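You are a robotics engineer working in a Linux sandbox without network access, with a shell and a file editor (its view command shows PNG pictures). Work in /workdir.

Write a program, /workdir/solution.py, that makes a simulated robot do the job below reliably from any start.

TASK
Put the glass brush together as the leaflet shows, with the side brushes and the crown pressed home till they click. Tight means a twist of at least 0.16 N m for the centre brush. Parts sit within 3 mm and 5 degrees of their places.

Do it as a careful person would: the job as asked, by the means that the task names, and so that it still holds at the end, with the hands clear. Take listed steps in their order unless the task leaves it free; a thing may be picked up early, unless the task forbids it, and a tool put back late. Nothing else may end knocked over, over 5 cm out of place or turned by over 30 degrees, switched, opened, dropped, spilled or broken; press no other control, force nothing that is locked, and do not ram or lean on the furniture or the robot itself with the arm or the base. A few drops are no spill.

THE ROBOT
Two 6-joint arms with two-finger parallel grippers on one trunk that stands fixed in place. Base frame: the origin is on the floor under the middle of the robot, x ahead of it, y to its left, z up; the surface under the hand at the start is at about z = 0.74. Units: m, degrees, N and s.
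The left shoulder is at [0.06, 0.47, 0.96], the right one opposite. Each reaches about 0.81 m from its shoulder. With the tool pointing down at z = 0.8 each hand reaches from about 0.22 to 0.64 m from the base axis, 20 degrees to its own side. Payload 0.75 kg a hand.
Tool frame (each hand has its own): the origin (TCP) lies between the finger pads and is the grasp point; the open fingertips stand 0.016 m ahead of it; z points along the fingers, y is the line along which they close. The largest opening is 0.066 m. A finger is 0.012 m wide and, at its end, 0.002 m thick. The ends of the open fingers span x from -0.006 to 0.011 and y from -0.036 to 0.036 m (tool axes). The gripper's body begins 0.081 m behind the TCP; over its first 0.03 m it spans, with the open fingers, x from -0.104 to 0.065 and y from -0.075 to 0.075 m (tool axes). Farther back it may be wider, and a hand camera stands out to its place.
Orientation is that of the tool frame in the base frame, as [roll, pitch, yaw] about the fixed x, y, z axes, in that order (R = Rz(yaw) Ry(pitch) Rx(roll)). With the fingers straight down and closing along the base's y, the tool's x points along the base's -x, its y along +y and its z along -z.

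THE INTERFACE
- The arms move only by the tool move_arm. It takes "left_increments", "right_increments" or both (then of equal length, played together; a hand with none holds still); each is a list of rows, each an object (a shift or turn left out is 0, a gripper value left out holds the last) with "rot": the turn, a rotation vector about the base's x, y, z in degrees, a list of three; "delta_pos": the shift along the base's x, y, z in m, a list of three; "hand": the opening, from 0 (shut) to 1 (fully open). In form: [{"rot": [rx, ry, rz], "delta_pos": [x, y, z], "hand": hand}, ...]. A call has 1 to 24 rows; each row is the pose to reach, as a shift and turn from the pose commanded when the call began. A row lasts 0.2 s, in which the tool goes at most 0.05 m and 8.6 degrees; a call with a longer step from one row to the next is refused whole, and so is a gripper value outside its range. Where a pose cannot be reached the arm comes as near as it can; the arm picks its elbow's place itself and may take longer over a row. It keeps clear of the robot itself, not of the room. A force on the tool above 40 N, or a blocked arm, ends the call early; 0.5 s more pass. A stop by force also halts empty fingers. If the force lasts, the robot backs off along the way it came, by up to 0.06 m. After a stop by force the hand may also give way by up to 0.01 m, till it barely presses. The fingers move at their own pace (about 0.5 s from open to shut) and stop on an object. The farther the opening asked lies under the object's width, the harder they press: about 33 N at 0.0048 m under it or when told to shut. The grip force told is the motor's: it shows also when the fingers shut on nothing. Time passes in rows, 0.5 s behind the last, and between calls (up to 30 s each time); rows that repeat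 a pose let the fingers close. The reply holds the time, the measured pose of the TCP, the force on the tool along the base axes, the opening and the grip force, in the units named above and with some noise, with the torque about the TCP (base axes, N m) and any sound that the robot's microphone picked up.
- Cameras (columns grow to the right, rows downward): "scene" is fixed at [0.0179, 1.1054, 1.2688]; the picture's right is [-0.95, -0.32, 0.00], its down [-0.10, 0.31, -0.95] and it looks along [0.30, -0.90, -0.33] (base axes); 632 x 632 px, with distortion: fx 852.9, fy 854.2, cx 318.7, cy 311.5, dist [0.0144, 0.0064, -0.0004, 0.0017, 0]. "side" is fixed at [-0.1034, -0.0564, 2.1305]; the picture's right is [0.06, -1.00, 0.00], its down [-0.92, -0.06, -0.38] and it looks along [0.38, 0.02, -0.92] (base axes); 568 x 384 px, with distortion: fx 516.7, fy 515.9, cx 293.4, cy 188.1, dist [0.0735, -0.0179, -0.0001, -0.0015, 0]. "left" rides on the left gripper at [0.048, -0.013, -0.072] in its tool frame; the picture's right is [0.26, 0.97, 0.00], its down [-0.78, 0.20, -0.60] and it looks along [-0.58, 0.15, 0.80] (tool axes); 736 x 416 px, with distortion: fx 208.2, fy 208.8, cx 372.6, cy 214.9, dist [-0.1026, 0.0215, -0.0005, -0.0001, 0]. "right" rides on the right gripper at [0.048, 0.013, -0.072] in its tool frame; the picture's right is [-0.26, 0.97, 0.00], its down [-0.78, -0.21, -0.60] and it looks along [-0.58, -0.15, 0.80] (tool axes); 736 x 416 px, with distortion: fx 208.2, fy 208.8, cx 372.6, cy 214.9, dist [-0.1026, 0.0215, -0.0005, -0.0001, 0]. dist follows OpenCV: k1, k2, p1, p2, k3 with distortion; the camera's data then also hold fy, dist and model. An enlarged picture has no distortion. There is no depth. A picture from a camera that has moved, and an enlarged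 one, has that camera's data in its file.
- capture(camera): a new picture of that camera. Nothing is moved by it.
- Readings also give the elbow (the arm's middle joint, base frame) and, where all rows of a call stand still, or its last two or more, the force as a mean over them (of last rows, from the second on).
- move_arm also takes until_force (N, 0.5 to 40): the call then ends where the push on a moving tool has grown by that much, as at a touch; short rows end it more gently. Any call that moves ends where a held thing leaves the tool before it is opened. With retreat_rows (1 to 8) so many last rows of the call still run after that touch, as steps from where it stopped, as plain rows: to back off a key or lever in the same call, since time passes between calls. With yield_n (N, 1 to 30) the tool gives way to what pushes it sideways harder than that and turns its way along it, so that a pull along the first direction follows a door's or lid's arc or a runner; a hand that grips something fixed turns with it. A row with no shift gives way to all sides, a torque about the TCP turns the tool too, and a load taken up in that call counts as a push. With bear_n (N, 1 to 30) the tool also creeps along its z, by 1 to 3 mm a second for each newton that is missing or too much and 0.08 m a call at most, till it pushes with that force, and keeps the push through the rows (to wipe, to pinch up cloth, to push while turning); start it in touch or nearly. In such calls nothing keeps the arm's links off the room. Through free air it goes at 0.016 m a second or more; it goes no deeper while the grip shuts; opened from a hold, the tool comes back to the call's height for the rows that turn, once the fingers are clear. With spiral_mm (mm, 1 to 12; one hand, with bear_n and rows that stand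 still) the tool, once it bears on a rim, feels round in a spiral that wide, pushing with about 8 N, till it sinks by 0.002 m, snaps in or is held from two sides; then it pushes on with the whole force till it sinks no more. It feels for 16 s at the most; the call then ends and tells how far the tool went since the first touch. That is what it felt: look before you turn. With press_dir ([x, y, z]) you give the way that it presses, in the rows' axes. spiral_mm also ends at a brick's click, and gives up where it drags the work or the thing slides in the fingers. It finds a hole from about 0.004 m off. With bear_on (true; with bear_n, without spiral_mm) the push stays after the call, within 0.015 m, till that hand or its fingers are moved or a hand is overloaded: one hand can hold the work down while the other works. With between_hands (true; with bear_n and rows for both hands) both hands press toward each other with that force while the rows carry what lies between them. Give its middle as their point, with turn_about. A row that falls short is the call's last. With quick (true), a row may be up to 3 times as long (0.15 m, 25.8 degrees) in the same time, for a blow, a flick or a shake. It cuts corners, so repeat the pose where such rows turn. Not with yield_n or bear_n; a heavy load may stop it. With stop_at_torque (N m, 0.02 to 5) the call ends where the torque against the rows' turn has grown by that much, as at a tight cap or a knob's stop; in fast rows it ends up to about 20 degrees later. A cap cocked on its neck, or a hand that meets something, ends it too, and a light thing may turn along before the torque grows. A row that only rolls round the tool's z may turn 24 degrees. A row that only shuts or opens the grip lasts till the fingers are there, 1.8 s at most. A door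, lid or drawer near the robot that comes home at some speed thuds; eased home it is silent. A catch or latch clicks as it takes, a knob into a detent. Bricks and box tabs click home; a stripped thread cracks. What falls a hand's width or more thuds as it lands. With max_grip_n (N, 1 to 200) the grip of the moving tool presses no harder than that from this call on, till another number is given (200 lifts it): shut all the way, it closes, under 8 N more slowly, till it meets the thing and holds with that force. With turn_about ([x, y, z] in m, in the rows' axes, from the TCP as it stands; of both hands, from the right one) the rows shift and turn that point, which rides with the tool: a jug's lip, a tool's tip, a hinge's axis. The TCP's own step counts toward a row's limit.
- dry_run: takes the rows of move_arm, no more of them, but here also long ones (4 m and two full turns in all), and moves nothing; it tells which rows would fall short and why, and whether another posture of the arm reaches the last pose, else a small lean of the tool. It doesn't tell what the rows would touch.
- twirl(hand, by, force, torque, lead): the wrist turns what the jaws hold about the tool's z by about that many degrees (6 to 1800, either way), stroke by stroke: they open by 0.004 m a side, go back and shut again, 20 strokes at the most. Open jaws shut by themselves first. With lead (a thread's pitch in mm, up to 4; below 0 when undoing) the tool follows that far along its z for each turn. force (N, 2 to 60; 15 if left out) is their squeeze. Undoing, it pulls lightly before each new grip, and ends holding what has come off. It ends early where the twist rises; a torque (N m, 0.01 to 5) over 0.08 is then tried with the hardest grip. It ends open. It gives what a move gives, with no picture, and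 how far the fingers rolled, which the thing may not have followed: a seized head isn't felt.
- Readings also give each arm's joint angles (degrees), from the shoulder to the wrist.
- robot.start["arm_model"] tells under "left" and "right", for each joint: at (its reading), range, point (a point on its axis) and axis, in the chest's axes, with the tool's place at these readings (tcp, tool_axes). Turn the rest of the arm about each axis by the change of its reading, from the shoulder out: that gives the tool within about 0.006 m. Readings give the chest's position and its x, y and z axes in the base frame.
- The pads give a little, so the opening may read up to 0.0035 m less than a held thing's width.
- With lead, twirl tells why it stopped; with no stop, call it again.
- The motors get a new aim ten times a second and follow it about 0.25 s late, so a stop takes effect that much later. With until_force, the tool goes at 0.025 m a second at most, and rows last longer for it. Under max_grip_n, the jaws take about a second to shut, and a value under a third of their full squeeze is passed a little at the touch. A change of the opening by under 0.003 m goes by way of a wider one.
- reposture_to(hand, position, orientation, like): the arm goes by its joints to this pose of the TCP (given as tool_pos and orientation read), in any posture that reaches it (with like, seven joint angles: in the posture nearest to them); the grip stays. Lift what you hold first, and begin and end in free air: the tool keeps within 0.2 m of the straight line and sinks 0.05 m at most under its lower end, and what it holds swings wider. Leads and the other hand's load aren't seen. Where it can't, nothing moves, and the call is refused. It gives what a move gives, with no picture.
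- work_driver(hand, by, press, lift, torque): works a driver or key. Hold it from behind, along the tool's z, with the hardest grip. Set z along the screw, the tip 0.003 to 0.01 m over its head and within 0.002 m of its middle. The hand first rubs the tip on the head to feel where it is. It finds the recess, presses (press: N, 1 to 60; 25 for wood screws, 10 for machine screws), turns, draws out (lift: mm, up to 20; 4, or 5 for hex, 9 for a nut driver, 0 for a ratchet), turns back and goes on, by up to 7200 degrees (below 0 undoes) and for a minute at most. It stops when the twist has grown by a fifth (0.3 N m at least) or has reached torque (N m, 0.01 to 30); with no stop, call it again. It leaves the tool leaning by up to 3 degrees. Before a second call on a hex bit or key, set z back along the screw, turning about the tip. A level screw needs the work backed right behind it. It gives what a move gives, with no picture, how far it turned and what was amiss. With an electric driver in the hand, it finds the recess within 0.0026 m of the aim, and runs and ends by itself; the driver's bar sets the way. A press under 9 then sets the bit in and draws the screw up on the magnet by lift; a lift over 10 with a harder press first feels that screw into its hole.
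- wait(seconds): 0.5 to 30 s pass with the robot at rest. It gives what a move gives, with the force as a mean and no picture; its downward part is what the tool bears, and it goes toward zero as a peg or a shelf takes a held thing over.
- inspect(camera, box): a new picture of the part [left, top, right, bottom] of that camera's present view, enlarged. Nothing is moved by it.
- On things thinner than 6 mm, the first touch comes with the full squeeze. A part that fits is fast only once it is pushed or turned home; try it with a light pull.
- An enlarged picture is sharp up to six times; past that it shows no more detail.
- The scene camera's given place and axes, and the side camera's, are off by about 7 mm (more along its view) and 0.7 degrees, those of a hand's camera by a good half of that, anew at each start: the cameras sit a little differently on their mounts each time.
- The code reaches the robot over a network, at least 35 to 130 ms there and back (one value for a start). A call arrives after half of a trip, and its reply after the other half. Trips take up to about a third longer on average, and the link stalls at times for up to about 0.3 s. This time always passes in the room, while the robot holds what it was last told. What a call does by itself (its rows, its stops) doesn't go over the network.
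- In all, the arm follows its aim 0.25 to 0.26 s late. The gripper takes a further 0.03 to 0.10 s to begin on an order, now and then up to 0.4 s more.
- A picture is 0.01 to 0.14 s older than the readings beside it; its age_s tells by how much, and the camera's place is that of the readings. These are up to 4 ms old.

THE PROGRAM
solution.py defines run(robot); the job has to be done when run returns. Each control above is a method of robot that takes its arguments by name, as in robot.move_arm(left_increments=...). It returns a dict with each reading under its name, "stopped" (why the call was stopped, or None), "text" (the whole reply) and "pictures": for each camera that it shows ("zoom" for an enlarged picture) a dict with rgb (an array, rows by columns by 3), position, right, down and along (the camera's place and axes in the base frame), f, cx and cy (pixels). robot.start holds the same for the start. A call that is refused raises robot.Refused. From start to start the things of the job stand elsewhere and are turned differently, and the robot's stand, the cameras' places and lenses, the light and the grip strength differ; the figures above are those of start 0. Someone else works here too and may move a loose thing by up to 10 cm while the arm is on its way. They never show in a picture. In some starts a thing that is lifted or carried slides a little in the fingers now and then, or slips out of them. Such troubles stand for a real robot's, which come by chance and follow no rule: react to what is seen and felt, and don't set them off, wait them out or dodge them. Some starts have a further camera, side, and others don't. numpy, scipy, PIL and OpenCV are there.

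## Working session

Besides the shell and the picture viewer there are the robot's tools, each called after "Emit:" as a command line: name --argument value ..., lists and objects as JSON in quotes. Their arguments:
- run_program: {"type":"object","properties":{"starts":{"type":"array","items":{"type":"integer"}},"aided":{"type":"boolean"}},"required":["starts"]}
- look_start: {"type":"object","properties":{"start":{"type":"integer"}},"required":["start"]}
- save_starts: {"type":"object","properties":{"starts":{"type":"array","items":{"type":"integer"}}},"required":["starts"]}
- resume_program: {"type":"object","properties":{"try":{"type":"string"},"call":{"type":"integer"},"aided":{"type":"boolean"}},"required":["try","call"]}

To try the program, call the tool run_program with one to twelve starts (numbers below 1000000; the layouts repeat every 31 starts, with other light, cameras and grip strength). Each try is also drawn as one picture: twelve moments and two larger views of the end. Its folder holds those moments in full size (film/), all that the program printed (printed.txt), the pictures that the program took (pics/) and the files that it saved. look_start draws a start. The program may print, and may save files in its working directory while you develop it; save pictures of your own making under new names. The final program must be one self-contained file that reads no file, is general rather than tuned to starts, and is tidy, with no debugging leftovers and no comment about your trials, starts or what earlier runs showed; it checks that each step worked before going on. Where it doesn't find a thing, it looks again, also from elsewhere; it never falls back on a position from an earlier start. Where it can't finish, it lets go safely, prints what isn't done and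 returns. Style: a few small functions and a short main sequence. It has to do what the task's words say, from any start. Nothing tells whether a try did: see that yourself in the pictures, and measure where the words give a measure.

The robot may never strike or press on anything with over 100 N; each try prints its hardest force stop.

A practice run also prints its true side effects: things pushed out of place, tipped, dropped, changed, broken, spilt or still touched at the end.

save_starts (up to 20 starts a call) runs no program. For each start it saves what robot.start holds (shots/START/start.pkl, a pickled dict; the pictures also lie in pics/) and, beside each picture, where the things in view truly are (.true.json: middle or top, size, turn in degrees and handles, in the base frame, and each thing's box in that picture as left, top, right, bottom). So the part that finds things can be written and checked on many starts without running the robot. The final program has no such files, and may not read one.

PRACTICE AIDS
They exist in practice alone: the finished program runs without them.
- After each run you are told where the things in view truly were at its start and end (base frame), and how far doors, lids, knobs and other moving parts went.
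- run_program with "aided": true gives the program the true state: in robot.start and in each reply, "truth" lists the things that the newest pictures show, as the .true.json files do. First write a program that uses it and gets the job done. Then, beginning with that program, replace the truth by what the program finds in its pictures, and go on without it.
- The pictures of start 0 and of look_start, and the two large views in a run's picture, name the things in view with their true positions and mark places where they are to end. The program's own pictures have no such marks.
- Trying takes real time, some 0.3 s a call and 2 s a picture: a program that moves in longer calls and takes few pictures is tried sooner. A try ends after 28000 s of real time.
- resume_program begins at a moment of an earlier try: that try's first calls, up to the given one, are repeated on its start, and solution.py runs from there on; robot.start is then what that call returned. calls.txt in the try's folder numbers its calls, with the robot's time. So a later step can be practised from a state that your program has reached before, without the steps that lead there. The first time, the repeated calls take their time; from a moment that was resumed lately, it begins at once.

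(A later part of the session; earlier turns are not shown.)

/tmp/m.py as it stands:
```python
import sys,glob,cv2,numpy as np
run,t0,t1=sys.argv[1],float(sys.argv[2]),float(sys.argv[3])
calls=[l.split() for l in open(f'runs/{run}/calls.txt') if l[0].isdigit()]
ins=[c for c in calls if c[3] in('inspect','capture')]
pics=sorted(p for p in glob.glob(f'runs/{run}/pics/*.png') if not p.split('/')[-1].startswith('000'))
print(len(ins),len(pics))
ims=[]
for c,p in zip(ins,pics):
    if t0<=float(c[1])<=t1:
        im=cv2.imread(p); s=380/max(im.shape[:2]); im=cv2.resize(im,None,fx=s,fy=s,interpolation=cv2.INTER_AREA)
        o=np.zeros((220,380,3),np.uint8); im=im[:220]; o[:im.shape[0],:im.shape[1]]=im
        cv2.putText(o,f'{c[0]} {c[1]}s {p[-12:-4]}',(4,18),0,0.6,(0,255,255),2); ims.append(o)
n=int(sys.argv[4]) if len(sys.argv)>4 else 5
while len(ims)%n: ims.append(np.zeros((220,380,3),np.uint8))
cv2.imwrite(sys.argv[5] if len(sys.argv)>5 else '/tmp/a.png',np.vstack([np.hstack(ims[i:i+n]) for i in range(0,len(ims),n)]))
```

View /workdir/runs/039_start89/film.png

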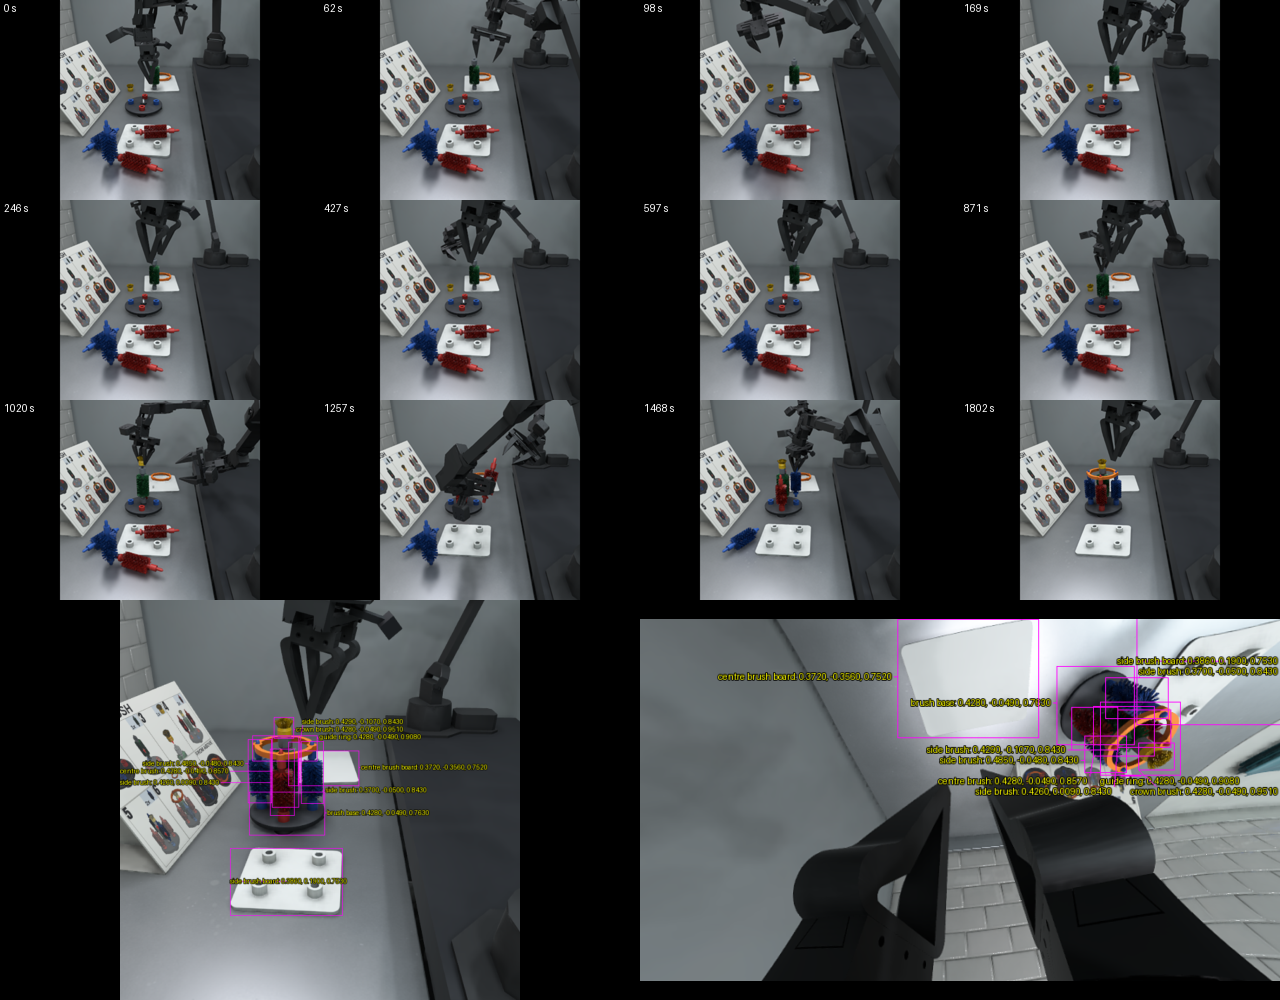

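View /workdir/runs/039_start120/film.png

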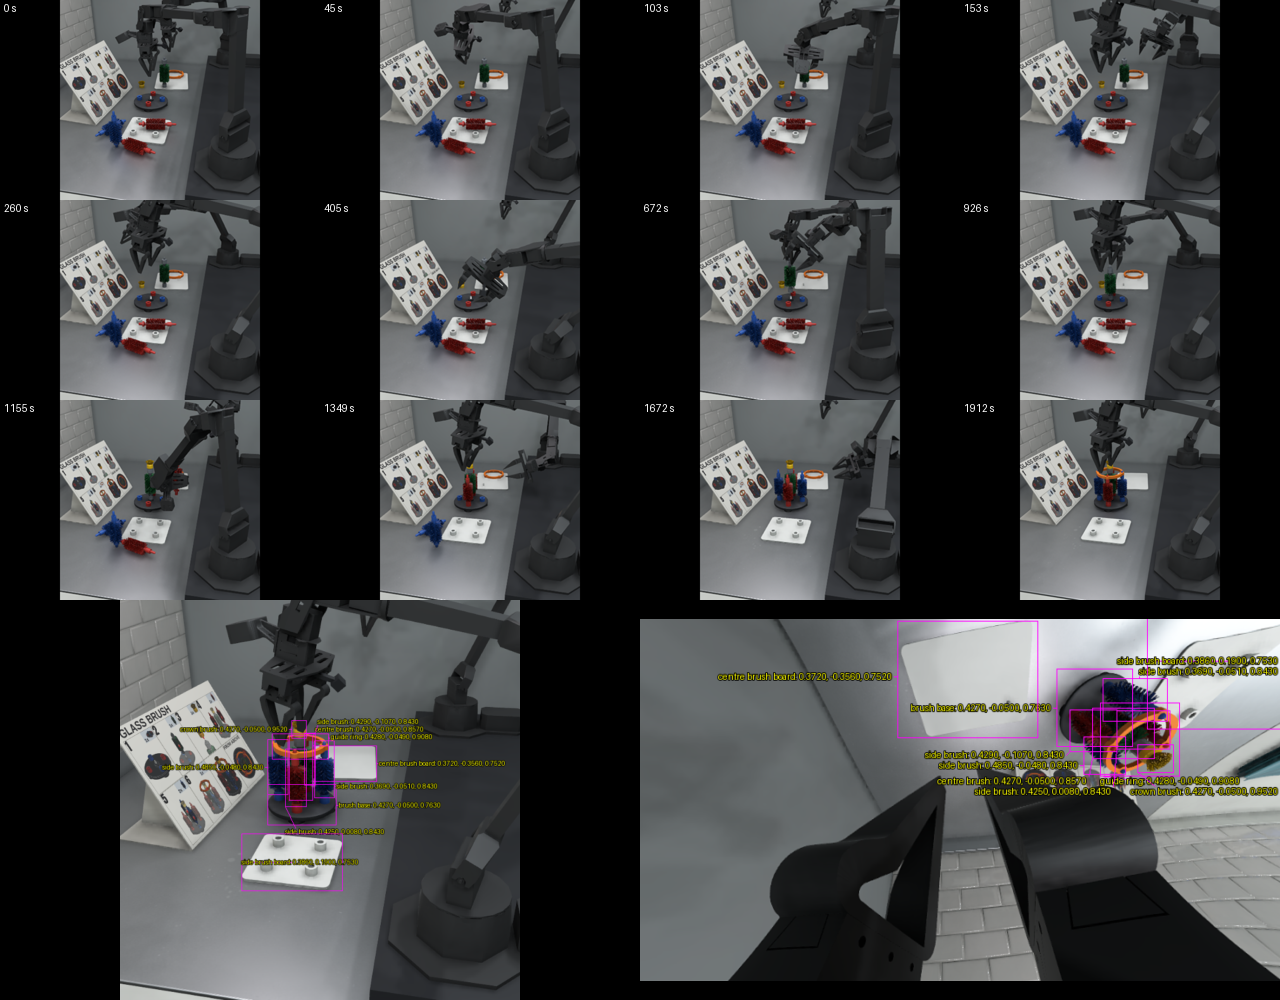

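```bash
cd /workdir; python3 - <<'E'
import cv2,glob,numpy as np
ims=[]
for s in [89,120,87,91,54,57,59,61,62,66,76,77]:
    f=sorted(glob.glob(f'runs/039_start{s}/film/*.png'))
    pair=[cv2.resize(cv2.imread(p),(320,200),interpolation=cv2.INTER_AREA)[:,55:265] for p in (f[0],f[-1])]
    im=cv2.resize(np.hstack(pair),None,fx=1.45,fy=1.45); cv2.putText(im,str(s),(4,22),0,0.8,(0,255,255),2); ims.append(im)
cv2.imwrite('/tmp/a.png',np.vstack([np.hstack(ims[i:i+3]) for i in range(0,12,3)]))
E
python3 /tmp/m.py 039_start120 780 1100 5 /tmp/b.png; awk '$2>850 && $2<1080' runs/039_start120/calls.txt | sed 's/ s move_arm//' | tr '\n' ';'; grep -h "heard" runs/035_start42/lines.txt | cut -c1-200 | head
```

```text
144 144
283 852.8;284 854.9;285 855.0 s inspect;286 856.7;287 858.1;288 859.5;289 860.9;290 862.2;291 868.6;292 869.6;293 871.0;294 876.4;295 878.6;296 878.6 s inspect;297 880.3;298 881.7;299 883.1;300 884.5;301 890.4;302 891.4;303 892.8;304 898.2;305 900.4;306 900.4 s inspect;307 902.1;308 903.5;309 904.9;310 912.5;311 913.4;312 914.8;313 920.2;314 922.4;315 922.4 s inspect;316 924.2;317 925.5;318 927.1;319 930.6;320 931.5;321 932.9;322 934.3;323 934.4 s inspect;324 936.1;325 937.5;326 938.9;327 940.2;328 941.6;329 943.0;330 944.4;331 945.8;332 947.1;333 948.1;334 949.5;335 951.7;336 957.4;337 960.5;338 960.6 s inspect;339 966.5;340 971.9;341 972.9;342 973.0 s inspect;343 980.5;344 984.3;345 984.4 s inspect;346 990.1;347 995.5;348 995.6 s inspect;349 1002.1;350 1005.8;351 1007.8;352 1007.9 s inspect;353 1010.1;354 1011.5;355 1012.9;356 1014.3;357 1017.0;358 1022.0;359 1023.6;360 1029.2;361 1031.7;362 1031.8 s inspect;363 1037.9;364 1043.3;365 1044.8;366 1044.9 s inspect;367 1047.8;368 1049.2;369 1051.1;370 1052.5;371 1053.9;372 1055.9;373 1057.2;374 1059.2;375 1061.0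;376 1062.2;377 1063.4;378 1064.3;379 1065.7;380 1067.9;381 1069.9;382 1075.3;383 1079.3; 895 c264 v46   down t895 [ 0.1 -0.2  1.7] F [ 6.3 -6.5  2.2] w30.8 heard: snap
1067 c314 v56   press t1067 [0.4 0.8 0.6] F [ -9.5 -15.9   3.6] w16.5 heard: snap
1186 c347 v63   down t1186 [ 0.9 -0.8  0.1] F [ 7.9 -6.9  5.1] w16.5 heard: snap
1498 c432 v84   down t1498 [-0.2 -0.2 -0.5] F [-10.4  -9.5  -8.5] w16.5 heard: snap
1633 c471 v91   press t1633 [ 1.6 -0.9 -0.3] F [-4.3  5.6  8.5] w16.5 heard: snap
```

View /tmp/a.png

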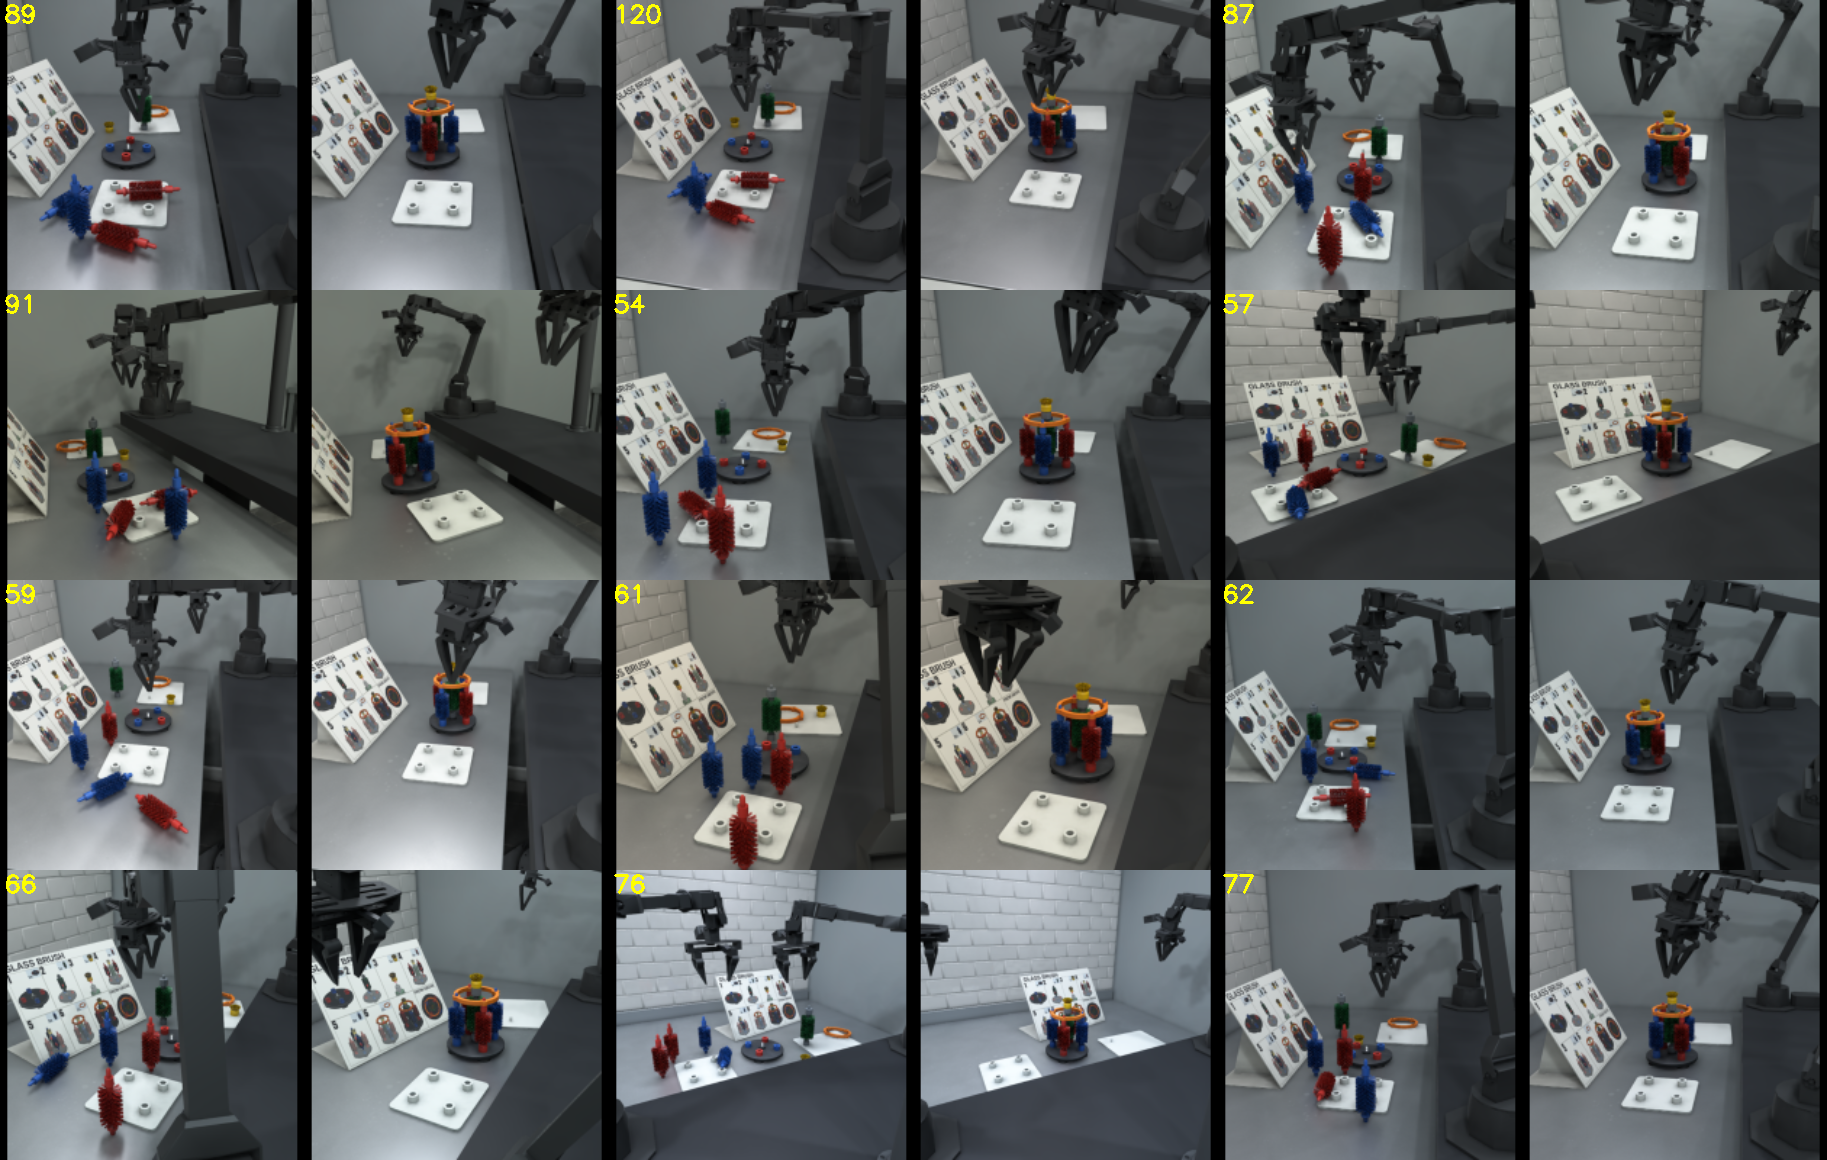

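View /tmp/b.png

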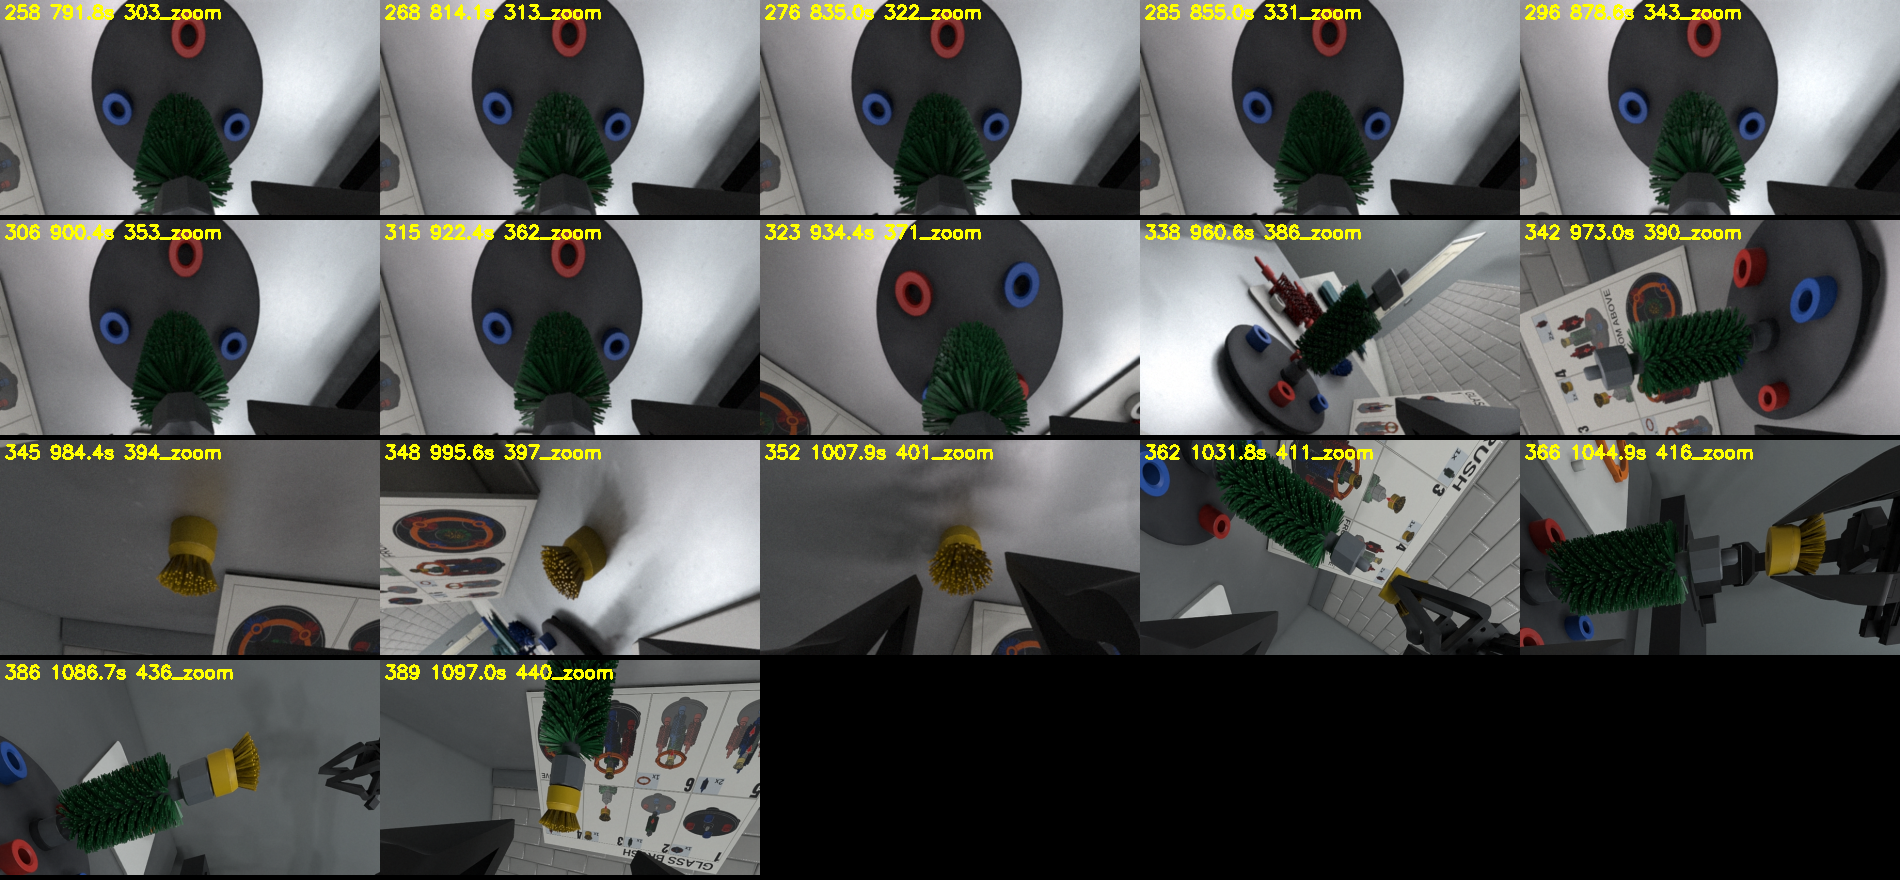

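```bash
cd /workdir; cmp solution.py runs/039_start77/solution.py && cmp solution.py dev/final_039.py && echo identical; grep -n "#" solution.py | cut -c1-140; tail -14 solution.py
```

```text
identical
29:# ---------------------------------------------------------------- geometry
82:# ---------------------------------------------------------------- the parts' shapes
110:# The leaflet's order: the part, its seat on the base, how far above it the part engages, and if it clicks.
113:TIGHT_PEAK, TIGHT_MEAN = 0.37, 0.27  # N m as read: the twist that is asked, the wrist's friction and a margin
120:# ---------------------------------------------------------------- pictures
339:# ---------------------------------------------------------------- the arms
527:# ---------------------------------------------------------------- the room, paths and looks
776:# ---------------------------------------------------------------- finding things
1011:# ---------------------------------------------------------------- grasps and routes
1015:DETOUR = 8  # the cost of putting a part down to take it anew
1127:# ---------------------------------------------------------------- taking, passing and putting down
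1280:# ---------------------------------------------------------------- mounting
1493:# ---------------------------------------------------------------- the job


def run(robot):
    cell, steps = Cell(robot), list(STEPS)
    try:
        persist(cell, calibrate, retire, 3)
        persist(cell, survey, retire, 2)
        while steps:
            persist(cell, lambda cell: mount(cell, steps[0]), regain, 8)
            print(f'The {steps.pop(0).name} is mounted.')
    except Trouble:
        print('Not mounted:', ', '.join(step.name for step in steps))
    with contextlib.suppress(Trouble):
        persist(cell, retire, lambda cell: None, 3)
```

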